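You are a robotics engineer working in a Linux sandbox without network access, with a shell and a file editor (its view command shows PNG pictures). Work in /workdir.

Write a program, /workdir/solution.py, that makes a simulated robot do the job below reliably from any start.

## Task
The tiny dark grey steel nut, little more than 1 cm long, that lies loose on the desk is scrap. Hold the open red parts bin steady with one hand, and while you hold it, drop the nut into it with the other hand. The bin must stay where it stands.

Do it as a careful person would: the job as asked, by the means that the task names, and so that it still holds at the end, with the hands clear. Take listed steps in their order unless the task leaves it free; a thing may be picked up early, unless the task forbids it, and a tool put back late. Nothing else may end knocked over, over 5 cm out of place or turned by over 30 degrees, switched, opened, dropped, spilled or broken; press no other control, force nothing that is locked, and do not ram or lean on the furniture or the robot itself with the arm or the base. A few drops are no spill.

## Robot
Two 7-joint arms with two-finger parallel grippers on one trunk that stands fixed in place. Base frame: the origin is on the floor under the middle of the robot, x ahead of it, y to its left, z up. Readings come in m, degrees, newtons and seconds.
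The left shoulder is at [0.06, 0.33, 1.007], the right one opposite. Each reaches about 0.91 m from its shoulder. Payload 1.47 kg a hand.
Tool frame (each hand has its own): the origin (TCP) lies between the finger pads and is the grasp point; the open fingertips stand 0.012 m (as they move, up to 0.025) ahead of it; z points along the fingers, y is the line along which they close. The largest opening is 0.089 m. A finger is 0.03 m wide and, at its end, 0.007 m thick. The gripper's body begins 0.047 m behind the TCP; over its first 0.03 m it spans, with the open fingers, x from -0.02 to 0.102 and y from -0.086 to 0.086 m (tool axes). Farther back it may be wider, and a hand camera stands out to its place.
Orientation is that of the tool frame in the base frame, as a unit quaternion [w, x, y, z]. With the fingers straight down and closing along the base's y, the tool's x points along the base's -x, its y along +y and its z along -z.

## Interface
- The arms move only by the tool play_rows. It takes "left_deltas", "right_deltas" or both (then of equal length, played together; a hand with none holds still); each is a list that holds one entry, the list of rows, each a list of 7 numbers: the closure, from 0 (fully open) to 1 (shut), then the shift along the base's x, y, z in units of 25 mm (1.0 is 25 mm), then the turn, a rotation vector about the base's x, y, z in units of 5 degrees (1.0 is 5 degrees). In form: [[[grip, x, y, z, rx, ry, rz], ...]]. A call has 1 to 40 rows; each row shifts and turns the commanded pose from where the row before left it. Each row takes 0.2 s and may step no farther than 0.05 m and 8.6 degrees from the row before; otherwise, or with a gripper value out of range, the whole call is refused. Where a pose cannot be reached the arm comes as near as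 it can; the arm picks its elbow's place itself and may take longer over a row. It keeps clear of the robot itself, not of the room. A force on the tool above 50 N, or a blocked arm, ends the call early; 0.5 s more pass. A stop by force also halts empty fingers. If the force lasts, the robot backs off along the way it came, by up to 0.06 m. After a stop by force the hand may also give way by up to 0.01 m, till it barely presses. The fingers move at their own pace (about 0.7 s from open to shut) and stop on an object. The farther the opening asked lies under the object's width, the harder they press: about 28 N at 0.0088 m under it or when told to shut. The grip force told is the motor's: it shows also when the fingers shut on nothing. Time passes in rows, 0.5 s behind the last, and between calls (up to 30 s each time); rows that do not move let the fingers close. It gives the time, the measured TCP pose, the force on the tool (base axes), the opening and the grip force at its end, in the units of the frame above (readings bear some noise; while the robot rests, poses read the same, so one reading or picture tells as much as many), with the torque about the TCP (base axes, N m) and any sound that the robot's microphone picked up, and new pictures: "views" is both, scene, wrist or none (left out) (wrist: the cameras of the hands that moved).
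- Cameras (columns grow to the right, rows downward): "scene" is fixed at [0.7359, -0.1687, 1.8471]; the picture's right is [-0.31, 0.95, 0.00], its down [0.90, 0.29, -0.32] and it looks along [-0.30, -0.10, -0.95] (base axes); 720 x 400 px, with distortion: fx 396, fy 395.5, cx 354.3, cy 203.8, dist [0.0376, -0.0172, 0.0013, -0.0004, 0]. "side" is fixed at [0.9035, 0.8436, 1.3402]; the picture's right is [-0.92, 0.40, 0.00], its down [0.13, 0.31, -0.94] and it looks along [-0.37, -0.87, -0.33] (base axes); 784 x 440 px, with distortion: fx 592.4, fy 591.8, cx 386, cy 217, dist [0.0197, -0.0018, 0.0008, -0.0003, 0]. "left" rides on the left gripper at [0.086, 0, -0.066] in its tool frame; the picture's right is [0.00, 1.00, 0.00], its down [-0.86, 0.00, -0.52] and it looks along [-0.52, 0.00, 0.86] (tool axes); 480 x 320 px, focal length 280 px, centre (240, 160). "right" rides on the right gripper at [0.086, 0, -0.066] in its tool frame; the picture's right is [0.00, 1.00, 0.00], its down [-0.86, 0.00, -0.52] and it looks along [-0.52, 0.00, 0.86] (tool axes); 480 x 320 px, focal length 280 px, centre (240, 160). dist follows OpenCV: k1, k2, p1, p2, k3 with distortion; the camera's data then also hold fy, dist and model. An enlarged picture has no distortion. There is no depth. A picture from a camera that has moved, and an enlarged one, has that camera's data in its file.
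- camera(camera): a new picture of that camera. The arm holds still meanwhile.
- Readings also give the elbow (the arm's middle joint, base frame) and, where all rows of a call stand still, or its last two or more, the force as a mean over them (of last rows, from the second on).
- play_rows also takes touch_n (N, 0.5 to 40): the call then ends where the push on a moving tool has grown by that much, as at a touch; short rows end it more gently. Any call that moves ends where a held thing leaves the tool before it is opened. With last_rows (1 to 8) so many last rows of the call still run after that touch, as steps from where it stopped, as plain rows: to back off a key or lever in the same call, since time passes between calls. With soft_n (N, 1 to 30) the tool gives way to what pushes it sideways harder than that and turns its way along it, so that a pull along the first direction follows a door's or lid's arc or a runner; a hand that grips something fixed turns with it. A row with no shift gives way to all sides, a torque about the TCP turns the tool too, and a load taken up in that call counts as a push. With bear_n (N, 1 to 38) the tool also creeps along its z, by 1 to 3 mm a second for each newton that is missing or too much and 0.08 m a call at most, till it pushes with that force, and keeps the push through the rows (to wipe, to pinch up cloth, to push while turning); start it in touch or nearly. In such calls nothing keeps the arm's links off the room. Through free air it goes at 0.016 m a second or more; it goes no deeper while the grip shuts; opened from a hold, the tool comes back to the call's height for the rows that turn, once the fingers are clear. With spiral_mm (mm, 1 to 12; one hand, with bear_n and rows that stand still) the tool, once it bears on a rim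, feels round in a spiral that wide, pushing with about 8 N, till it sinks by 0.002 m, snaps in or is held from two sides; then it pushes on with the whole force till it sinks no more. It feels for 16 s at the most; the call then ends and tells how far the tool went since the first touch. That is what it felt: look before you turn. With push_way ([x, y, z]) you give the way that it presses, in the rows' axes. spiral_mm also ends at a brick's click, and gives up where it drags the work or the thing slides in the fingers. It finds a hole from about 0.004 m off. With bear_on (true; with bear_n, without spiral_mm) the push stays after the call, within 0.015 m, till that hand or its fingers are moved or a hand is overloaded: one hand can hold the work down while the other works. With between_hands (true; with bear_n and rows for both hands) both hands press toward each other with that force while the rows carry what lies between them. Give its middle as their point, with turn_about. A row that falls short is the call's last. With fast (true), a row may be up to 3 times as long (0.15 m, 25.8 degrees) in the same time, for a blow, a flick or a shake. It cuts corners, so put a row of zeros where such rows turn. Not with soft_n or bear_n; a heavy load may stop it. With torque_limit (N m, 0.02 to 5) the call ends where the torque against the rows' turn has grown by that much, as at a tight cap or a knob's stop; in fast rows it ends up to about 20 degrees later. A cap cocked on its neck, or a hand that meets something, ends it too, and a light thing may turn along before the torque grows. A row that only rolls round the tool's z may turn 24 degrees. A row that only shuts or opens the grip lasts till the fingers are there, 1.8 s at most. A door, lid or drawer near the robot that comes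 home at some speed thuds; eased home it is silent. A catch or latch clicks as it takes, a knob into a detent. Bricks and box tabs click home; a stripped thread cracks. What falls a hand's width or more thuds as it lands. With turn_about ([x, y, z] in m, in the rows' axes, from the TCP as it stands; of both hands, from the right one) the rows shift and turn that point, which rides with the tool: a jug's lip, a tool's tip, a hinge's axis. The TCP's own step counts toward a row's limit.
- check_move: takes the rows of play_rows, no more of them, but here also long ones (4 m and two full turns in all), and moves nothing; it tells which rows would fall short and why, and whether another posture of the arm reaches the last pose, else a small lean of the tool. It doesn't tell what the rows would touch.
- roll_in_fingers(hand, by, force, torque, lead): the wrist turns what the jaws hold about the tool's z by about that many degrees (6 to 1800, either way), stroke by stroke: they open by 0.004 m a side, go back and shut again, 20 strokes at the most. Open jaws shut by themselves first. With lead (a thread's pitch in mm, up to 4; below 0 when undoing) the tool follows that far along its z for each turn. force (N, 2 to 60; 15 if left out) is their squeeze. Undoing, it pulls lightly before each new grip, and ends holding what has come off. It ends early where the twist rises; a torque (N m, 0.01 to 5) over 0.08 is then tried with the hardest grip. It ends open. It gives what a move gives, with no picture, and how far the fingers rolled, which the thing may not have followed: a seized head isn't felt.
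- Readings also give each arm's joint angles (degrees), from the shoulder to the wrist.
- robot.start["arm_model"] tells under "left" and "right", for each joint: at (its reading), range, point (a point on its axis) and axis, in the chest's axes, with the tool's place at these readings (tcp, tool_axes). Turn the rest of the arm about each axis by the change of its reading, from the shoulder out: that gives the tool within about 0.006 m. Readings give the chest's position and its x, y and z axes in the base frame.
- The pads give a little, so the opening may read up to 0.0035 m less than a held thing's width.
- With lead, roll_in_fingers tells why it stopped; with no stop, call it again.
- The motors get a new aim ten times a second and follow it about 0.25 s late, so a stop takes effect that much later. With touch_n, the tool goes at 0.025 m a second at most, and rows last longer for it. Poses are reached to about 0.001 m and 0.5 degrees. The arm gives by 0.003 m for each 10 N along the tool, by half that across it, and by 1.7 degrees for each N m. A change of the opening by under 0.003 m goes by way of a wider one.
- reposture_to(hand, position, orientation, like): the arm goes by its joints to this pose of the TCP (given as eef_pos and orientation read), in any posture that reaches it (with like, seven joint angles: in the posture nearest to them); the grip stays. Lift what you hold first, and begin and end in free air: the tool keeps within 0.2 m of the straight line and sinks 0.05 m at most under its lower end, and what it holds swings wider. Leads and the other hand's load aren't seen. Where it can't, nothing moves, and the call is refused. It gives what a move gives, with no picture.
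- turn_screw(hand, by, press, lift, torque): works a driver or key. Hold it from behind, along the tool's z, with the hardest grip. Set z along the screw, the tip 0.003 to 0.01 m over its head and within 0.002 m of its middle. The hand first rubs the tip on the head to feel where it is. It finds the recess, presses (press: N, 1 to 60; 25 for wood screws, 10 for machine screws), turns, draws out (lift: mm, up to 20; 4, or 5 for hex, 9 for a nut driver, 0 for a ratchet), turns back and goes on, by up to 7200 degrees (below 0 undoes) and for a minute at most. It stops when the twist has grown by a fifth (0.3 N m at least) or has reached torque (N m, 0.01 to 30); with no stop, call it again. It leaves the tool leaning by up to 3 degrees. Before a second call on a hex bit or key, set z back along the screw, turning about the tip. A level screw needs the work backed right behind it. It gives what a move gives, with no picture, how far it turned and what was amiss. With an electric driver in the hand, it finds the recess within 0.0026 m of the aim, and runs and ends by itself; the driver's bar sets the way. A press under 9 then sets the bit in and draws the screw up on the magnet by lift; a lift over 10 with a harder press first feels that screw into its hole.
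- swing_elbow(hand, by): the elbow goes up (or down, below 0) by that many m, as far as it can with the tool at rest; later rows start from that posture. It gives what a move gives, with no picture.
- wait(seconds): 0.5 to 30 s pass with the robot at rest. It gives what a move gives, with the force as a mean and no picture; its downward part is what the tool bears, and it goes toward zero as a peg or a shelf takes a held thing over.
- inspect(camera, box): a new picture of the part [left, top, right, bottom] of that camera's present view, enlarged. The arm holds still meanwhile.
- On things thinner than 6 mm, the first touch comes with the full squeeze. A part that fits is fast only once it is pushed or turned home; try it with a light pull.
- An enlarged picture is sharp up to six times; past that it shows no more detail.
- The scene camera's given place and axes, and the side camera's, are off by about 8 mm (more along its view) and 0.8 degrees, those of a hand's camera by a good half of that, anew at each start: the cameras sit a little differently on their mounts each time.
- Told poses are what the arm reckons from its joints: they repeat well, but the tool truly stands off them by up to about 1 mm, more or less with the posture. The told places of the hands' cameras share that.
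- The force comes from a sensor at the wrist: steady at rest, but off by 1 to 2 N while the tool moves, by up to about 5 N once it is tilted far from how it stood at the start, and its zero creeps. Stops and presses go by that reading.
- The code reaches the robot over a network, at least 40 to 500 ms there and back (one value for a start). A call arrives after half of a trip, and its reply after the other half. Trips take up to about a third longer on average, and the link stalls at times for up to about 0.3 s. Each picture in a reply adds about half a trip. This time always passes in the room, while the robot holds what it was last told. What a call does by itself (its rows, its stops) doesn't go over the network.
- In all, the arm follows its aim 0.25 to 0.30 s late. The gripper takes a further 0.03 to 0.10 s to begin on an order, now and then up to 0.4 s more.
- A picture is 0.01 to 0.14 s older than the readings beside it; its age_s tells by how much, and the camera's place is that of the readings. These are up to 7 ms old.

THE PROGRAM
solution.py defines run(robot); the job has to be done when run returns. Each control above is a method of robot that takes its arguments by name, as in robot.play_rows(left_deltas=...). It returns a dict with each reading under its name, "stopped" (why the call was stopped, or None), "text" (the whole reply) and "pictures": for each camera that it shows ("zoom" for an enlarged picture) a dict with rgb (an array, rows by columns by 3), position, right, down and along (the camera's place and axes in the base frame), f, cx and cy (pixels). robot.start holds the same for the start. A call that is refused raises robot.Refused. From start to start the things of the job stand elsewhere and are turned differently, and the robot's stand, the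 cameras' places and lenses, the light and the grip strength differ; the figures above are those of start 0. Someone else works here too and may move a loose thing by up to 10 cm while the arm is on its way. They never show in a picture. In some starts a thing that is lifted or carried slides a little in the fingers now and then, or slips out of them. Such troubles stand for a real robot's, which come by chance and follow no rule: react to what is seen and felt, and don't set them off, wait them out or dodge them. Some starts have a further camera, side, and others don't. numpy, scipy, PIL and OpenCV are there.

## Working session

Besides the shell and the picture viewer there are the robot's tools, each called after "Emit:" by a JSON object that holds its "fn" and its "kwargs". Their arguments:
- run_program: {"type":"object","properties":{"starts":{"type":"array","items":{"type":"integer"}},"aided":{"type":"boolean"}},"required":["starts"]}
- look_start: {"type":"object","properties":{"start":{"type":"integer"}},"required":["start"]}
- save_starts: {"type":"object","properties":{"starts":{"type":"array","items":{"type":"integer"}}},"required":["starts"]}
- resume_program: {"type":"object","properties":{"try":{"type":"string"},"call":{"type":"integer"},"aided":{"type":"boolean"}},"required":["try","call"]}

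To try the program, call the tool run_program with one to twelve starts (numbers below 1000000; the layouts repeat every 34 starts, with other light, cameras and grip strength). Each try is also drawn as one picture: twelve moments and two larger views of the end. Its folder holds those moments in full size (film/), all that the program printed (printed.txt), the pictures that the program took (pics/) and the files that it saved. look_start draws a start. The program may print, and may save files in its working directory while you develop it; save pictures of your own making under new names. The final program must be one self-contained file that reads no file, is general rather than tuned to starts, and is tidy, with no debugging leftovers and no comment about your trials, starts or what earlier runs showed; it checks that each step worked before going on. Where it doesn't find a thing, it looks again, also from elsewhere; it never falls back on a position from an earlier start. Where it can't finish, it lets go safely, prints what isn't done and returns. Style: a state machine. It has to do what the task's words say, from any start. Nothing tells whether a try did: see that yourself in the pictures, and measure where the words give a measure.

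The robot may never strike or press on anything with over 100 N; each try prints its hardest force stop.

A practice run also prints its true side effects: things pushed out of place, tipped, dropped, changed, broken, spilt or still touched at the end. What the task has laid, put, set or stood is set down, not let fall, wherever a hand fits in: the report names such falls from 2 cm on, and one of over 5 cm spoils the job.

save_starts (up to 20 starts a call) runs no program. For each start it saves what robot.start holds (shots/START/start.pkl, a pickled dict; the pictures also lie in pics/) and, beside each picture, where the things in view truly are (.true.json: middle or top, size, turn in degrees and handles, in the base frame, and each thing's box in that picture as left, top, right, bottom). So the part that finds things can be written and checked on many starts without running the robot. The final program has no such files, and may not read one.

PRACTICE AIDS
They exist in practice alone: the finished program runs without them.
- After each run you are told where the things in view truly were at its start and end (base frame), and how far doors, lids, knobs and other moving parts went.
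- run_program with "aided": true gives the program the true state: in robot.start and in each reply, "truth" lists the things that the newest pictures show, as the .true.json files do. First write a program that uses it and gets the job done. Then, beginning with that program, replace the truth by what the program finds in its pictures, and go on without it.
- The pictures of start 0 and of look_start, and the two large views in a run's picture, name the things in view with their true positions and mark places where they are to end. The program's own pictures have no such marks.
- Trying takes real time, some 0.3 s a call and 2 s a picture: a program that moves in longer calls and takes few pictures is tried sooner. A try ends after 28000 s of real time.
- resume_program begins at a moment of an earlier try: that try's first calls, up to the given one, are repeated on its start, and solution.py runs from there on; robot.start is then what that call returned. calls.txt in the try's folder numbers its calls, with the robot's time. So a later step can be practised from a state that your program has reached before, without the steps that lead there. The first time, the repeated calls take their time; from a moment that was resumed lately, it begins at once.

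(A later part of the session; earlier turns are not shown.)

```bash
cd /workdir && cat src/a_head.py src/b_vision.py
```

```text
"""Hold the red parts bin with one hand and drop the loose steel nut into it with the other."""
import itertools

import cv2
import numpy as np
from scipy import ndimage
from scipy.optimize import least_squares, minimize
from scipy.spatial.distance import cdist
from scipy.spatial.transform import Rotation

# The bin (m). Its frame: x across, y from the low front wall to the back wall, z up from the desk.
BIN_WIDTH, BIN_LENGTH, BIN_HEIGHT = 0.150, 0.235, 0.125
BIN_FRONT = 0.065
WALL = 0.003
LEDGE = 0.013
BETWEEN_RIBS = (-0.06, 0.0, 0.06)

# The nut (m): a block with a round boss on top.
NUT_LENGTH, NUT_WIDTH, NUT_HEIGHT = 0.012, 0.008, 0.006
NUT_BLOCK = 0.004
NUT_RESTING = ((NUT_LENGTH, NUT_WIDTH, NUT_BLOCK), (NUT_LENGTH, NUT_BLOCK, NUT_WIDTH), (NUT_WIDTH, NUT_BLOCK, NUT_LENGTH))

# The hand (m, tool frame).
CAMERA_PLACE = np.array([0.086, 0.0, -0.066])
CAMERA_AXIS = np.array([-0.517, 0.0, 0.856])
FINGER_HALF_WIDTH = 0.015
FULL_OPENING = 0.089
WRIST_LENGTH = 0.247  # from the TCP back to the wrist, along the tool
JOINT_MARGIN = np.radians(10)

# How the job is done (m).
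HOLD_OPENING, HOLD_DEPTH, HOLD_APPROACH = 0.040, 0.022, 0.07
NUT_OPENING, PICK_APPROACH, DROP_APPROACH = 0.022, 0.15, 0.16
HOVER = 0.015  # height of the fingertips from which they feel their way down
BESIDE_BIN = 0.06  # a nut nearer to the bin than this may have to be raked out
CROSSING = 0.02  # height above the rim at which the nut is carried across a wall
ARM_GAP = 0.025
FARTHEST = 0.98  # from a shoulder to anything worth looking at
PICK_LEANS = np.radians([-30, -24, -15, 0, 8, 15, 22, 29, 35, 40, 44, 48, 52, 56])
SURELY_NUT, LIKELY_NUT = 0.6, 0.4  # how clearly a spot has to show the nut's edges
POOR_GRIP, MOST_RAKES = 4.0, 5  # cost of a grip above which the nut is raked out first, and how often
OUT_OF_REACH = 50.0  # cost of a plan in which the nut seems too far for the hand that is to fetch it
USUAL_DESK_HEIGHT = 0.75
UP, LEVEL = np.array([0.0, 0.0, 1.0]), np.array([1.0, 1.0, 0.0])


def unit(v):
    return v / np.maximum(np.linalg.norm(v, axis=-1, keepdims=True), 1e-12)


def yaw_matrix(yaw):
    c, s = np.cos(yaw), np.sin(yaw)
    return np.array([[c, -s, 0], [s, c, 0], [0, 0, 1]])


def wrap(angle, period=2 * np.pi):
    return (angle + period / 2) % period - period / 2


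# ---------------------------------------------------------------- pictures

class View:
    """One picture with its camera's geometry. Pixel coordinates are array indices."""

    def __init__(self, picture):
        self.rgb = np.asarray(picture["rgb"])[..., :3].astype(np.float32)
        self.origin = np.array(picture["position"], float)
        self.axes = np.array([picture["right"], picture["down"], picture["along"]], float)
        self.f = np.array([picture["f"], picture.get("fy", picture["f"])], float)
        self.centre = np.array([picture["cx"], picture["cy"]], float) - 0.5
        self.dist = np.array(picture.get("dist", np.zeros(5)), float)
        self.height, self.width = self.rgb.shape[:2]
        self.hidden = np.zeros((self.height, self.width), bool)

    def _distort(self, xy):
        k1, k2, p1, p2, k3 = self.dist
        x, y = xy[..., 0], xy[..., 1]
        r2 = np.minimum(x * x + y * y, 2.0)
        radial = 1 + r2 * (k1 + r2 * (k2 + r2 * k3))
        return np.stack([x * radial + 2 * p1 * x * y + p2 * (r2 + 2 * x * x),
                         y * radial + p1 * (r2 + 2 * y * y) + 2 * p2 * x * y], -1)

    def project(self, points):
        local = (np.asarray(points, float) - self.origin) @ self.axes.T
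        xy = np.clip(local[..., :2] / np.maximum(local[..., 2:], 1e-6), -5, 5)
        return self._distort(xy) * self.f + self.centre

    def rays(self, pixels):
        seen = (np.asarray(pixels, float) - self.centre) / self.f
        xy = seen.copy()
        for _ in range(5):
            xy += seen - self._distort(xy)
        return unit(np.concatenate([xy, np.ones_like(xy[..., :1])], -1) @ self.axes)

    def on_level(self, pixels, z):
        """Where the pixels' rays meet the level plane at height z."""
        rays = self.rays(pixels)
        return self.origin + rays * (z - self.origin[2]) / np.minimum(rays[..., 2:], -1e-3)

    def inside(self, pixels, margin=0):
        u, v = pixels[..., 0], pixels[..., 1]
        return (u >= margin) & (v >= margin) & (u <= self.width - 1 - margin) & (v <= self.height - 1 - margin)

    def pixels(self):
        return np.stack(np.meshgrid(np.arange(self.width), np.arange(self.height)), -1)

    def hide(self, balls):
        """Mark what lies behind these balls (x, y, z, radius) as hidden."""
        rays = self.rays(self.pixels())
        for *centre, radius in balls:
            offset = centre - self.origin
            self.hidden |= rays @ offset > np.sqrt(max(offset @ offset - radius ** 2, 0))


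def sample(image, pixels):
    """Bilinear samples of an image at an array of (column, row)."""
    places = np.asarray(pixels, np.float32).reshape(len(pixels), -1, 2)
    values = cv2.remap(np.asarray(image, np.float32), places, None, cv2.INTER_LINEAR, borderMode=cv2.BORDER_REPLICATE)
    return values.reshape(pixels.shape[:-1] + image.shape[2:])


def meeting_point(lines, height):
    """The point nearest to all sight lines (camera, point seen), held loosely to the height."""
    weights = [np.diag(UP) / 0.003 ** 2]
    for camera, point in lines:
        ray = point - camera
        weights.append((np.eye(3) - np.outer(unit(ray), unit(ray))) / (0.004 ** 2 * ray @ ray))
    points = [height * UP] + [point for _, point in lines]
    return np.linalg.solve(sum(weights), sum(weight @ point for weight, point in zip(weights, points)))


def disc(radius):
    size = 2 * max(1, int(round(radius))) + 1
    return cv2.getStructuringElement(cv2.MORPH_ELLIPSE, (size, size))


def nearest_cells(mask):
    """An index that takes each cell to the nearest one within the mask."""
    return tuple(ndimage.distance_transform_edt(~mask, return_distances=False, return_indices=True))


def convex_hull(mask):
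    hull = np.zeros(mask.shape, np.uint8)
    if mask.any():
        cv2.fillConvexPoly(hull, cv2.convexHull(cv2.findNonZero(mask.astype(np.uint8))), 1)
    return hull > 0


def largest_part(mask):
    labels, count = ndimage.label(mask)
    if count == 0:
        return mask
    return labels == 1 + np.argmax(np.bincount(labels.ravel())[1:])


# ---------------------------------------------------------------- the bin

def slab(x, y, z):
    """A box from its three (low, high) ranges, as (middle, half size)."""
    ranges = np.array([x, y, z], float)
    return ranges.mean(1), (ranges[:, 1] - ranges[:, 0]) / 2


EDGE_INSET = 0.7  # pixels by which the red patch's edge pixels lie inside the true outline
HALF_W, HALF_L = BIN_WIDTH / 2, BIN_LENGTH / 2
BIN_HULL = [slab((-HALF_W, HALF_W), (-HALF_L, HALF_L), (0, BIN_HEIGHT))]
LONG_WALLS = [slab((-HALF_W, WALL - HALF_W), (-HALF_L, HALF_L), (0, BIN_HEIGHT)),
              slab((HALF_W - WALL, HALF_W), (-HALF_L, HALF_L), (0, BIN_HEIGHT))]
BIN_OUTLINE = LONG_WALLS + [slab((-HALF_W, HALF_W), (HALF_L - WALL, HALF_L), (0, BIN_HEIGHT)),
                            slab((-HALF_W, HALF_W), (-HALF_L, HALF_L), (0, BIN_FRONT))]
BIN_RIM = [slab((-HALF_W, HALF_W), (-HALF_L, HALF_L), (BIN_HEIGHT - WALL, BIN_HEIGHT))]
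BIN_OBSTACLE = LONG_WALLS + [slab((-HALF_W, HALF_W), (HALF_L - LEDGE, HALF_L), (0, BIN_HEIGHT)),
                             slab((-HALF_W, HALF_W), (-HALF_L, LEDGE - HALF_L), (0, BIN_FRONT + WALL)),
                             slab((-HALF_W, LEDGE - HALF_W), (-HALF_L, LEDGE - HALF_L), (0, BIN_HEIGHT)),
                             slab((HALF_W - LEDGE, HALF_W), (-HALF_L, LEDGE - HALF_L), (0, BIN_HEIGHT))]


def to_local(pose, points):
    """Base-frame points in the frame of a thing standing at pose = (x, y, z, yaw)."""
    return (points - pose[:3]) @ yaw_matrix(pose[3])


def to_base(pose, points):
    return np.asarray(points, float) @ yaw_matrix(pose[3]).T + pose[:3]


def over_bin(pose, points, margin=0.0):
    return (np.abs(to_local(pose, points)[..., :2]) < (HALF_W + margin, HALF_L + margin)).all(-1)


def away_from_bin(pose, points):
    """How far points lie outside the bin's footprint, and the level direction away from it."""
    local = to_local(pose, points) * LEVEL
    offset = local - np.clip(local, (-HALF_W, -HALF_L, 0), (HALF_W, HALF_L, 0))
    return np.linalg.norm(offset, axis=-1), unit(offset) @ yaw_matrix(pose[3]).T


def ray_gaps(pose, boxes, origin, rays):
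    """By how much each ray passes the boxes (m); below zero where it goes through one."""
    start, rays = to_local(pose, origin), rays @ yaw_matrix(pose[3])
    normals = unit(np.cross(rays[:, None], np.eye(3)))
    gaps = [(np.abs(normals @ (start - middle)) - np.abs(normals) @ half).max(1) for middle, half in boxes]
    return np.min(gaps, 0)


def hidden_by_bin(pose, point, cameras):
    """Whether the bin's walls stand between the point and each of the cameras."""
    ways = point + np.linspace(0.1, 1, 40)[:, None] * (cameras - point)[..., None, :]
    return np.any([(np.abs(to_local(pose, ways) - middle) < half + 0.005).all(-1) for middle, half in BIN_OBSTACLE], (0, -1))


def red_mask(view):
    r, g, b = np.moveaxis(cv2.GaussianBlur(view.rgb, (0, 0), 0.7), -1, 0)
    red = (r - np.maximum(g, b) > 0.28 * r + 3) & (g - b < 0.16 * r + 3)
    return cv2.morphologyEx(red.astype(np.uint8), cv2.MORPH_OPEN, disc(1)) > 0


class BinSighting:
    """The red patch in one view, against which poses of the bin are tried."""

    def __init__(self, view):
        self.view = view
        red = red_mask(view) & ~view.hidden
        joined = cv2.dilate(red.astype(np.uint8), disc(2)) > 0
        self.mask = ndimage.binary_fill_holes(red & largest_part(joined | view.hidden))
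        self.area = int(self.mask.sum())
        self.usable = self.area >= 300
        if not self.usable:
            return
        rows, columns = np.nonzero(self.mask)
        self.middle = np.array([columns.mean(), rows.mean()])
        contours = cv2.findContours(self.mask.astype(np.uint8), cv2.RETR_EXTERNAL, cv2.CHAIN_APPROX_NONE)[0]
        edge = np.concatenate([c[:, 0] for c in contours])
        bays = ndimage.binary_opening(convex_hull(self.mask) & ~self.mask & ~view.hidden, iterations=2)
        cut_label = ndimage.binary_propagation(bays & ~view.inside(view.pixels(), 12), mask=bays)
        doubtful = ndimage.binary_dilation(view.hidden | cut_label, iterations=4)
        edge = edge[view.inside(edge, 2) & ~doubtful[edge[:, 1], edge[:, 0]]]
        self.edge = view.rays(edge[::max(1, len(edge) // 400)])
        self.usable = len(edge) >= 40
        pad = 0.4 * np.sqrt(self.area)
        u, v = np.meshgrid(np.linspace(max(columns.min() - pad, 0), min(columns.max() + pad, view.width - 1), 48),
                           np.linspace(max(rows.min() - pad, 0), min(rows.max() + pad, view.height - 1), 40))
        grid = np.stack([u.ravel(), v.ravel()], -1).round().astype(int)
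        grid = grid[~view.hidden[grid[:, 1], grid[:, 0]]]
        self.grid, self.grid_red = view.rays(grid), self.mask[grid[:, 1], grid[:, 0]]

    def overlap(self, pose):
        inside = ray_gaps(pose, BIN_OUTLINE, self.view.origin, self.grid) < 0
        return (inside & self.grid_red).sum() / max(1, (inside | self.grid_red).sum())

    def misfit(self, pose, boxes=BIN_OUTLINE):
        """How far each edge pixel lies off the bin's outline, or off its rim (a wall seen at a
        grazing angle mirrors the desk and doesn't look red), in units of the view's precision."""
        pixel = np.linalg.norm(pose[:3] + UP * BIN_HEIGHT * 0.8 - self.view.origin) / self.view.f[0]
        outline, rim = (ray_gaps(pose, shape, self.view.origin, self.edge) + EDGE_INSET * pixel
                        for shape in (boxes, BIN_RIM))
        return np.where(np.abs(rim) < np.abs(outline), rim, outline) / max(pixel, 0.0008)

    def agrees(self, pose):
        return self.usable and self.overlap(pose) > 0.7 and np.mean(np.abs(self.misfit(pose)) < 6) > 0.55

    def locate(self, level, level_sigma):
        """The best pose of the bin in this view alone, and its overlap with the red patch."""
        if not self.usable:
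            return None, 0.0
        middle = self.view.on_level(self.middle, level + BIN_HEIGHT * 0.55)
        seeds = [fit_bin([self], np.array([middle[0], middle[1], level, yaw]), level_sigma, (15.0, 5.0), BIN_HULL)
                 for yaw in np.arange(6) * np.pi / 6]
        seeds.sort(key=self.overlap, reverse=True)
        fits = [fit_bin([self], np.array([x, y, level, yaw + flip]), level_sigma)
                for x, y, _, yaw in seeds[:2] for flip in (0, np.pi)]
        best = max(fits, key=self.quality)
        return best, self.overlap(best)

    def quality(self, pose):
        return self.overlap(pose) + 0.2 * np.mean(np.abs(self.misfit(pose)) < 1.5)


def fit_bin(sightings, guess, level_sigma, scales=(8.0, 2.5, 0.8), boxes=BIN_OUTLINE):
    """The pose near the guess that suits all sightings, its height held to the guess's within level_sigma."""
    def residuals(pose, scale):
        parts = [[(pose[2] - guess[2]) / level_sigma]]
        for sighting in sightings:
            off = sighting.misfit(pose, boxes)
            parts.append(np.sign(off) * scale * np.sqrt(np.log1p((off / scale) ** 2) * 25 / len(off)))
        return np.concatenate(parts)

    pose = guess
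    for scale in scales:
        pose = least_squares(residuals, pose, args=(scale,), x_scale=[0.01, 0.01, 0.01, 0.1], max_nfev=25).x
    return pose
```

```bash
cd /workdir && cat src/c_nut.py src/d_camera.py
```

```text
# ---------------------------------------------------------------- the desk and the nut

BOX_EDGES = np.array([(a, b) for a, b in itertools.combinations(itertools.product((-1, 1), repeat=3), 2)
                      if np.count_nonzero(np.subtract(a, b)) == 1], float)


def seen_edges(view, pose, size):
    """The edges that the camera sees of a box standing at the pose: their end pixels and their axes."""
    half = np.array(size) / 2
    eye = to_local(pose, view.origin) - half * UP
    edges = BOX_EDGES[(BOX_EDGES.mean(1) * eye > half).any(1)]
    return view.project(to_base(pose, (edges + UP) * half)), np.argmax(edges[:, 1] - edges[:, 0], -1)


def log_colours(view, blur):
    return np.log(cv2.GaussianBlur(view.rgb, (0, 0), blur) + 15)


def desk_mask(view, known, likely):
    """Pixels that look like the bare desk top and lie within the outline of what hangs together with
    its known part, or with the bright part of its likely one. Those are given for every fourth pixel."""
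    rgb = cv2.GaussianBlur(view.rgb, (0, 0), 0.8)
    grey = rgb.mean(-1)
    hue = rgb / (rgb.sum(-1, keepdims=True) + 1)
    likely = (known | likely) & ~view.hidden[::4, ::4] & (hue[::4, ::4].max(-1) < 0.42)
    if likely.sum() < 30:
        return np.zeros_like(view.hidden)
    bright = likely & (grey[::4, ::4] > 0.8 * np.percentile(grey[::4, ::4][likely], 90))
    level, tint = np.median(grey[::4, ::4][bright]), np.median(hue[::4, ::4][bright], 0)
    alike = (grey > 0.58 * level) & (np.abs(hue - tint).max(-1) < 0.03) & ~view.hidden
    smooth = ndimage.gaussian_gradient_magnitude(np.log(grey + 15), 0.7) < 0.02
    labels, count = ndimage.label(cv2.morphologyEx((alike & smooth).astype(np.uint8), cv2.MORPH_OPEN, disc(1)))
    votes = np.bincount(labels[::4, ::4][bright | known], minlength=count + 1)
    votes[0] = 0
    return alike & ndimage.binary_dilation(convex_hull((votes > 0.08 * votes.max())[labels]), iterations=3)


def nut_span(view, surface, level):
    """The nut's length in pixels on the nearer part of a surface."""
    ranges = np.linalg.norm(view.on_level(np.argwhere(surface)[::50, ::-1], level) - view.origin, axis=-1)
    return view.f[0] * NUT_LENGTH / np.percentile(ranges, 10)


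def point_below(view, pixel, level):
    """Where a nut stands whose middle shows at that pixel."""
    return view.on_level(pixel, level + NUT_HEIGHT / 2) - UP * NUT_HEIGHT / 2


def on_circles(middles, radius, count):
    turns = np.arange(count) * 2 * np.pi / count
    return middles + radius * np.stack([np.cos(turns), np.sin(turns)], -1)


def find_specks(view, surface, level):
    """Nut-sized spots that stand free on a plain surface, as (score, point), best first.
    Steel mirrors the room, so a spot may be darker or brighter than what it lies on."""
    if not surface.any():
        return []
    span = nut_span(view, surface, level)
    colours = log_colours(view, 0.6)
    backdrop = np.log(cv2.medianBlur(view.rgb.astype(np.uint8), int(3 * span + 2) | 1) + 15.0)
    oddness = np.abs(colours - backdrop).mean(-1)
    enclosed = cv2.morphologyEx(surface.astype(np.uint8), cv2.MORPH_CLOSE, np.ones((int(2 * span) | 1,) * 2)) > 0
    masks = [((oddness > threshold) & enclosed).astype(np.uint8) for threshold in (0.10, 0.18, 0.3)]
    found = []
    for mask in masks + [cv2.morphologyEx(masks[0], cv2.MORPH_CLOSE, disc(span / 6))]:
        _, labels, stats, middles = cv2.connectedComponentsWithStats(mask)
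        for i in np.nonzero((stats[:, 4] >= max(4, span ** 2 / 40)) & (stats[:, 4] < 4 * span ** 2))[0]:
            point = point_below(view, middles[i], level)
            found.append((speck_score(view, surface, colours, labels == i, point), point))
    return distinct([item for item in found if item[0] > 0.1], 0.015)


def speck_score(view, surface, colours, blob, point):
    """0 to 1: how well a blob matches the nut in size, shape, greyness and clear surroundings."""
    pixels = np.argwhere(blob)[:, ::-1].astype(np.float32)
    corners = [seen_edges(view, np.append(point, yaw), (NUT_LENGTH, NUT_WIDTH, NUT_BLOCK))[0].reshape(-1, 2)
               for yaw in np.arange(4) * np.pi / 4]
    outlines = [cv2.convexHull(points.astype(np.float32)) for points in corners]
    area = np.mean([cv2.contourArea(o) for o in outlines])
    length = np.mean([max(cv2.minAreaRect(o)[1]) for o in outlines])
    ring = on_circles(pixels.mean(0), 0.85 * length + 2, 32)
    ring = ring[sample(view.hidden, ring) < 0.01]
    if area < 3 or len(ring) < 26 or not view.inside(pixels, 2).all():
        return 0.0
    size = np.log(len(pixels) / (area + length))
    stretch = np.log((max(cv2.minAreaRect(pixels)[1]) + 1) / (length + 0.7))
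    around = sample(colours, ring)
    ground = np.median(around, 0)
    clear = np.mean((sample(surface, ring) > 0.5) & (np.abs(around - ground).mean(-1) < 0.2))
    contrast = np.percentile(np.abs(colours[blob] - ground).mean(-1), 75)
    if clear < 0.5 or np.ptp(colours[blob].mean(0)) > max(0.5, np.ptp(ground)):
        return 0.0
    return float(np.exp(-(size / 0.8) ** 2 - (stretch / 0.45) ** 2) * clear ** 2 * min(1.0, contrast / 0.4))


def sharp_spots(view, surface, surroundings, level):
    """Places on a surface with sharp edges two ways within a nut's length, and nothing but the given
    surroundings about them, as (strength, point). They show a nut that is as bright as what it lies on."""
    if not surface.any():
        return []
    span = nut_span(view, surface, level)
    grey = np.log(view.rgb.mean(-1) + 15)
    down, right = np.gradient(cv2.GaussianBlur(grey, (0, 0), 0.8) - cv2.GaussianBlur(grey, (0, 0), 2.5))
    counted = ndimage.binary_erosion(~view.hidden, iterations=3) & ndimage.binary_dilation(surface, iterations=2)
    a, b, c = (cv2.GaussianBlur(counted * product, (0, 0), span / 3) for product in (down ** 2, right ** 2, down * right))
    strength = np.sqrt(np.maximum((a + b) / 2 - np.hypot((a - b) / 2, c), 0)) * surface
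    peaks = (strength == ndimage.maximum_filter(strength, int(span))) & (strength > 2.5 * np.median(strength[surface]))
    pixels, found = view.pixels(), []
    for peak in pixels[peaks & view.inside(pixels, span)]:
        height = strength[peak[1], peak[0]]
        middle = pixels[(np.linalg.norm(pixels - peak, axis=-1) < 1.2 * span) & (strength > 0.55 * height)].mean(0)
        if sample(surroundings, on_circles(middle, 1.2 * span, 32)).mean() > 0.85:
            found.append((height, point_below(view, middle, level)))
    return distinct(found, 0.015)


def distinct(found, apart):
    """The best of each group of (score, point) that lie close together, best first."""
    kept = []
    for score, point in sorted(found, key=lambda item: -item[0]):
        if all(np.linalg.norm(point[:2] - other[:2]) > apart for _, other in kept):
            kept.append((score, point))
    return kept


def raised_spots(views, level):
    """Spots that two views both show a little above the desk, lying on some flat thing."""
    heights = np.arange(0.008, 0.06, 0.0005)[:, None]
    sight_lines = [[(score, view.on_level(view.project(point + UP * NUT_HEIGHT / 2), level + heights))
                    for score, point in find_specks(view, ~view.hidden, level + 0.02)] for view in views]
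    found = []
    for (first_score, first), (second_score, second) in itertools.product(*sight_lines):
        apart = np.linalg.norm(first - second, axis=-1)
        nearest = np.argmin(apart)
        if apart[nearest] < 0.004 and 0 < nearest < len(heights) - 1:
            found.append((first_score * second_score, second[nearest] - UP * NUT_HEIGHT / 2))
    return [point for _, point in distinct(found, 0.015)]


def fit_nut(view, point, yaws=np.radians(np.arange(0, 180, 7.5))):
    """The nut's pose (x, y, z, yaw) near a point, from the edges of its block, and how clear those are (0 to 1)."""
    scale = view.f[0] / np.linalg.norm(point - view.origin)
    reach = max(1.0, 0.0003 * scale)
    colours = log_colours(view, 0.6 * reach)

    def match(pose, size, shifts=np.zeros((1, 2))):
        """For each shift in the picture: the evidence for a block there, and its edges' clearness."""
        ends, axes = seen_edges(view, pose, size)
        sides = ends[:, 1] - ends[:, 0]
        at = ends[:, :1] + sides[:, None] * np.linspace(0.1, 0.9, 8)[:, None] + shifts[:, None, None]
        across = unit(sides)[:, None, ::-1] * [reach, -reach]
        before, step, after = np.diff([sample(colours, at + k * across) for k in (-3, -1, 1, 3)], axis=0)
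        shadow_slope = np.where(np.abs(before) < np.abs(after), before, after)
        steps = np.tanh(10 * (step - shadow_slope))
        strengths = np.abs((steps * (1 - sample(view.hidden, at))[..., None]).mean(2)).mean(-1)
        lengths = np.linalg.norm(sides, axis=-1)
        clearness = [np.average(strengths[:, axes == axis], 1, lengths[axes == axis]) for axis in (0, 1)]
        return (strengths - 0.25) @ lengths, np.min(clearness, 0)

    offsets = np.arange(-0.004, 0.0041, 0.0004) * scale
    shifts = combinations(offsets, offsets).T
    nudges = np.array([[0.0004, 0, 0, 0], [0, 0.0004, 0, 0], [0, 0, 0, 0.08]])
    fits = []
    for size in NUT_RESTING:
        evidence = np.array([match(np.append(point, yaw), size, shifts)[0] for yaw in yaws])
        turn_index, shift_index = np.unravel_index(np.argmax(evidence), evidence.shape)
        coarse = np.append(view.on_level(view.project(point) + shifts[shift_index], point[2]), yaws[turn_index])
        result = minimize(lambda p: -match(coarse + p @ nudges, size)[0][0], np.zeros(3), method="Nelder-Mead",
                          options={"initial_simplex": np.eye(4, 3), "xatol": 0.05, "fatol": 0.1})
        pose = coarse + result.x @ nudges
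        fits.append((-result.fun, pose, match(pose, size)[1][0]))
    return max(fits, key=lambda fit: fit[0])[1:]


def ends_a_rod(view, nut):
    """Whether something thin runs out from the supposed nut, which is then the tip of some tool."""
    radii = view.f[0] / np.linalg.norm(nut[:3] - view.origin) * np.array([0.012, 0.014, 0.016, 0.018])
    rings = on_circles(view.project(nut[:3] + NUT_HEIGHT / 2 * UP), radii[:, None, None], 96)
    grey = sample(log_colours(view, 1.0).mean(-1), rings)
    dips = ndimage.grey_closing(grey, size=(1, 11), mode="wrap") - grey
    return ndimage.maximum_filter1d(dips, 5, mode="wrap").min(0).max() > 0.25


def shows_floor(view, pose, pixels):
    """Whether those pixels look at the bin's floor, well past its rim and the ledge along its back wall."""
    rim, floor = (view.on_level(pixels, pose[2] + height) for height in (BIN_HEIGHT, WALL))
    return over_bin(pose, rim, -2 * WALL) & (to_local(pose, rim)[..., 1] < HALF_L - LEDGE - WALL) & over_bin(pose, floor, -WALL)


def spots_in_bin(view, pose):
    """What may be the nut on the part of the bin's floor that the view shows, best first."""
    inside = over_bin(pose, view.on_level(view.pixels(), pose[2] + BIN_HEIGHT), -WALL) & ~view.hidden
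    floor, level = shows_floor(view, pose, view.pixels()) & inside, pose[2] + WALL
    found = [[point for _, point in spots if shows_floor(view, pose, view.project(point))][:3]
             for spots in (find_specks(view, inside, level), sharp_spots(view, floor, ~view.hidden, level))]
    return found[0] + found[1]


class Desk:
    """A map of where the desk top is bare, apart from the bin and the nut. It begins around the bin,
    and each view is read against what is mapped already, so that nothing else is taken for the desk."""
    CELL, CLUTTER_HEIGHT = 0.0025, 0.035
    CORNER, SHAPE = np.array([0.1, -0.9]), (720, 480)

    def __init__(self):
        self.seen, self.bare, self.outline = np.zeros((3, *self.SHAPE), bool)
        self.distance = np.ones(self.SHAPE, np.float32)
        self.places = self.CORNER + np.indices(self.SHAPE)[::-1].transpose(1, 2, 0) * self.CELL
        self.level = USUAL_DESK_HEIGHT

    def mask(self, view, pose):
        """The view's pixels that show bare desk."""
        points = view.on_level(view.pixels()[::4, ::4], pose[2])
        known = self.read(self.bare * self.distance, points) > 0.025
        return desk_mask(view, known, over_bin(pose, points, 0.04 if self.bare.any() else 0.15))

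    def add(self, view, pose):
        """Enter what a view shows. Cells that no view has shown count as their nearest seen one."""
        self.level = pose[2]
        mask = self.mask(view, pose)
        if not mask.any():
            return
        cells = np.dstack([self.places, np.full(self.SHAPE, self.level)])
        pixels, rays = view.project(cells), unit(cells - view.origin)
        seen = view.inside(pixels, 3) & (sample(ndimage.binary_dilation(view.hidden, iterations=4), pixels) == 0)
        seen &= rays[..., 2] < -0.28
        seen[seen] = ray_gaps(pose, BIN_HULL, view.origin, rays[seen]) > 0.012
        self.bare[seen] = (sample(mask, pixels) > 0.5)[seen]
        self.outline = convex_hull(self.bare)
        _, labels, stats, _ = cv2.connectedComponentsWithStats((seen & ~self.bare).astype(np.uint8))
        self.bare |= (stats[:, 2:4].max(1) * self.CELL < 2 * NUT_LENGTH)[labels] & self.outline
        self.seen |= seen
        self.distance = ndimage.distance_transform_edt(self.bare[nearest_cells(self.seen)]).astype(np.float32) * self.CELL

    def spots(self, view, pose):
        """What may be the nut on the bare desk or in the shade along the bin's walls, best first."""
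        bare, pixels = self.mask(view, pose), view.pixels()
        behind_bin = ray_gaps(pose, BIN_HULL, view.origin, view.rays(pixels).reshape(-1, 3)).reshape(bare.shape) < 0.002
        points = view.on_level(pixels, pose[2])
        shade = over_bin(pose, points, 0.03) & self.surrounds(points) & ~view.hidden
        surface = ndimage.binary_fill_holes(bare | shade | behind_bin) & ~behind_bin & ~view.hidden
        found = find_specks(view, bare, pose[2])[:3] + sharp_spots(view, surface, bare | shade | behind_bin, pose[2])[:3]
        return [point for _, point in found]

    def open_places(self):
        """Points spread over the part of the desk that is well clear of its edges and of other things."""
        places = self.places[::8, ::8][(self.bare * self.distance)[::8, ::8] > 0.025]
        return np.column_stack([places, np.full(len(places), self.level)])

    def read(self, layer, points):
        return sample(layer, (np.atleast_2d(points)[..., :2] - self.CORNER) / self.CELL)

    def surrounds(self, points):
        """Whether the points lie within the desk's outline, be it on some other thing."""
        return self.read(self.outline, points) > 0.5

    def distance_at(self, points):
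        return self.read(self.distance, points)

    def gap(self, balls):
        """The least distance between each set of balls and whatever lies there."""
        above = np.maximum(balls[..., 2] - self.level - self.CLUTTER_HEIGHT, 0)
        return (np.hypot(self.distance_at(balls), above) - balls[..., 3]).min(-1)


# ---------------------------------------------------------------- the hand cameras

def tip_ahead(opening):
    """How far the fingertips stand ahead of the TCP: they ride on a swinging linkage."""
    return np.sqrt(0.055 ** 2 - (opening / 2 - 0.009) ** 2) - 0.0299


def finger_edges(opening):
    """Points on the fingers' outline as the hand camera sees it (tool frame), each with
    a second point a little farther along its edge and a third one inside the finger."""
    tip, pad = tip_ahead(opening), opening / 2
    edges = [((0.0151, pad + 0.0032, tip - 0.0009), (0.0151, pad + 0.0058, tip - 0.0009)),
             ((0.016, pad + 0.0068, tip - 0.005), (0.016, pad + 0.0068, tip - 0.016)),
             ((0.010, pad, tip - 0.0008), (-0.010, pad, tip - 0.0008)),
             ((-0.0143, pad, tip - 0.006), (-0.0143, pad, tip - 0.020))]
    points = []
    for side, (a, b), share in itertools.product((1, -1), np.array(edges), np.linspace(0, 1, 6)):
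        on_edge = a + share * (b - a)
        points.append(np.array([on_edge, on_edge + 0.05 * (b - a), (0.012, pad + 0.003, tip - 0.012)]) * [1, side, 1])
    return np.array(points)


def finger_blocks(opening):
    """Corners of boxes that cover the fingers and their links (tool frame)."""
    tip, pad = tip_ahead(opening), opening / 2
    ranges = [((-0.016, 0.016), (pad, pad + 0.007), (tip - 0.042, tip)),
              ((-0.015, 0.015), (pad, pad + 0.013), (tip - 0.045, tip - 0.011)),
              ((-0.018, 0.018), (pad - 0.002, pad + 0.022), (tip - 0.058, tip - 0.036))]
    return [np.array(list(itertools.product(*r))) * [1, side, 1] for r in ranges for side in (1, -1)]


class HandCamera:
    """A wrist camera. It sits a little off its told place; the fingers in its pictures show by how much."""

    def __init__(self):
        self.shift, self.roll = np.zeros(3), 0.0
        self.open_hand_pictures = []

    @staticmethod
    def _project(view, tool, points, shift, roll):
        turned = (tool[0] + (points - shift) @ tool[1].T - view.origin) @ view.axes.T @ yaw_matrix(roll)
        return turned[..., :2] / turned[..., 2:] * view.f + view.centre

    def calibrate(self, picture, tool, opening):
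        """Fit the camera's offset to the outline of the wide open fingers, over all such pictures so far."""
        view = View(picture)
        self.open_hand_pictures.append(np.sqrt(cv2.GaussianBlur(view.rgb.max(-1), (0, 0), 0.6)))
        image = np.mean(self.open_hand_pictures, 0)
        edges = finger_edges(opening)
        pixels = self._project(view, tool, edges, np.zeros(3), 0.0)
        normals = unit(pixels[:, 1] - pixels[:, 0])[:, ::-1] * [1, -1]
        normals *= np.sign(np.sum(normals * (pixels[:, 0] - pixels[:, 2]), -1, keepdims=True))

        def rise(at, normal):
            return sample(image, at + normal) - sample(image, at - normal)

        sideways, ahead = np.arange(-0.011, 0.0111, 0.0008), np.arange(-0.018, 0.0181, 0.0012)
        shifts = np.stack(np.meshgrid(sideways, sideways, ahead), -1).reshape(-1, 1, 3) @ view.axes @ tool[1]
        scores = np.clip(rise(self._project(view, tool, edges[:, 0], shifts, 0.0), 1.6 * normals), -1, 2).mean(1)
        fit = np.append(shifts[np.argmax(scores), 0], 0.0)
        for span in (3.0, 2.0):
            across = np.linspace(-span, span, 25)
            at = self._project(view, tool, edges[:, 0], fit[:3], fit[3])
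            rises = rise(at[:, None] + across[:, None] * normals[:, None], 0.7 * normals[:, None])
            weights = np.maximum(rises - 0.6 * rises.max(1, keepdims=True), 0) + 1e-9
            seen = at + normals * ((weights @ across) / weights.sum(1))[:, None]
            trust = np.clip(rises.max(1), 0, 1)

            def residuals(p):
                off = np.sum((self._project(view, tool, edges[:, 0], p[:3], p[3]) - seen) * normals, -1)
                return np.append(trust * off, p[3] / 0.02)
            result = least_squares(residuals, fit, loss="soft_l1", f_scale=0.3, x_scale=[1e-3, 1e-3, 1e-3, 1e-2])
            fit = result.x
        good = np.mean((trust > 0.4) & (np.abs(result.fun[:-1]) < 0.8)) > 0.7
        self.dbg = (fit, result.fun[:-1] / np.maximum(trust, 0.05), trust)
        if good:
            self.shift, self.roll = fit[:3], fit[3]
        return good

    def view(self, picture, tool, opening):
        """The picture as a View with the mount's offset applied and the fingers masked."""
        view = View(picture)
        view.origin = view.origin + tool[1] @ self.shift
        view.axes = yaw_matrix(self.roll).T @ view.axes
        mask = np.zeros(view.hidden.shape, np.uint8)
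        for block in finger_blocks(opening):
            corners = view.project(tool[0] + block @ tool[1].T).round().astype(np.int32)
            cv2.fillConvexPoly(mask, cv2.convexHull(corners), 1)
        view.hidden = cv2.dilate(mask, disc(view.f[0] / 140)) > 0
        return view
```

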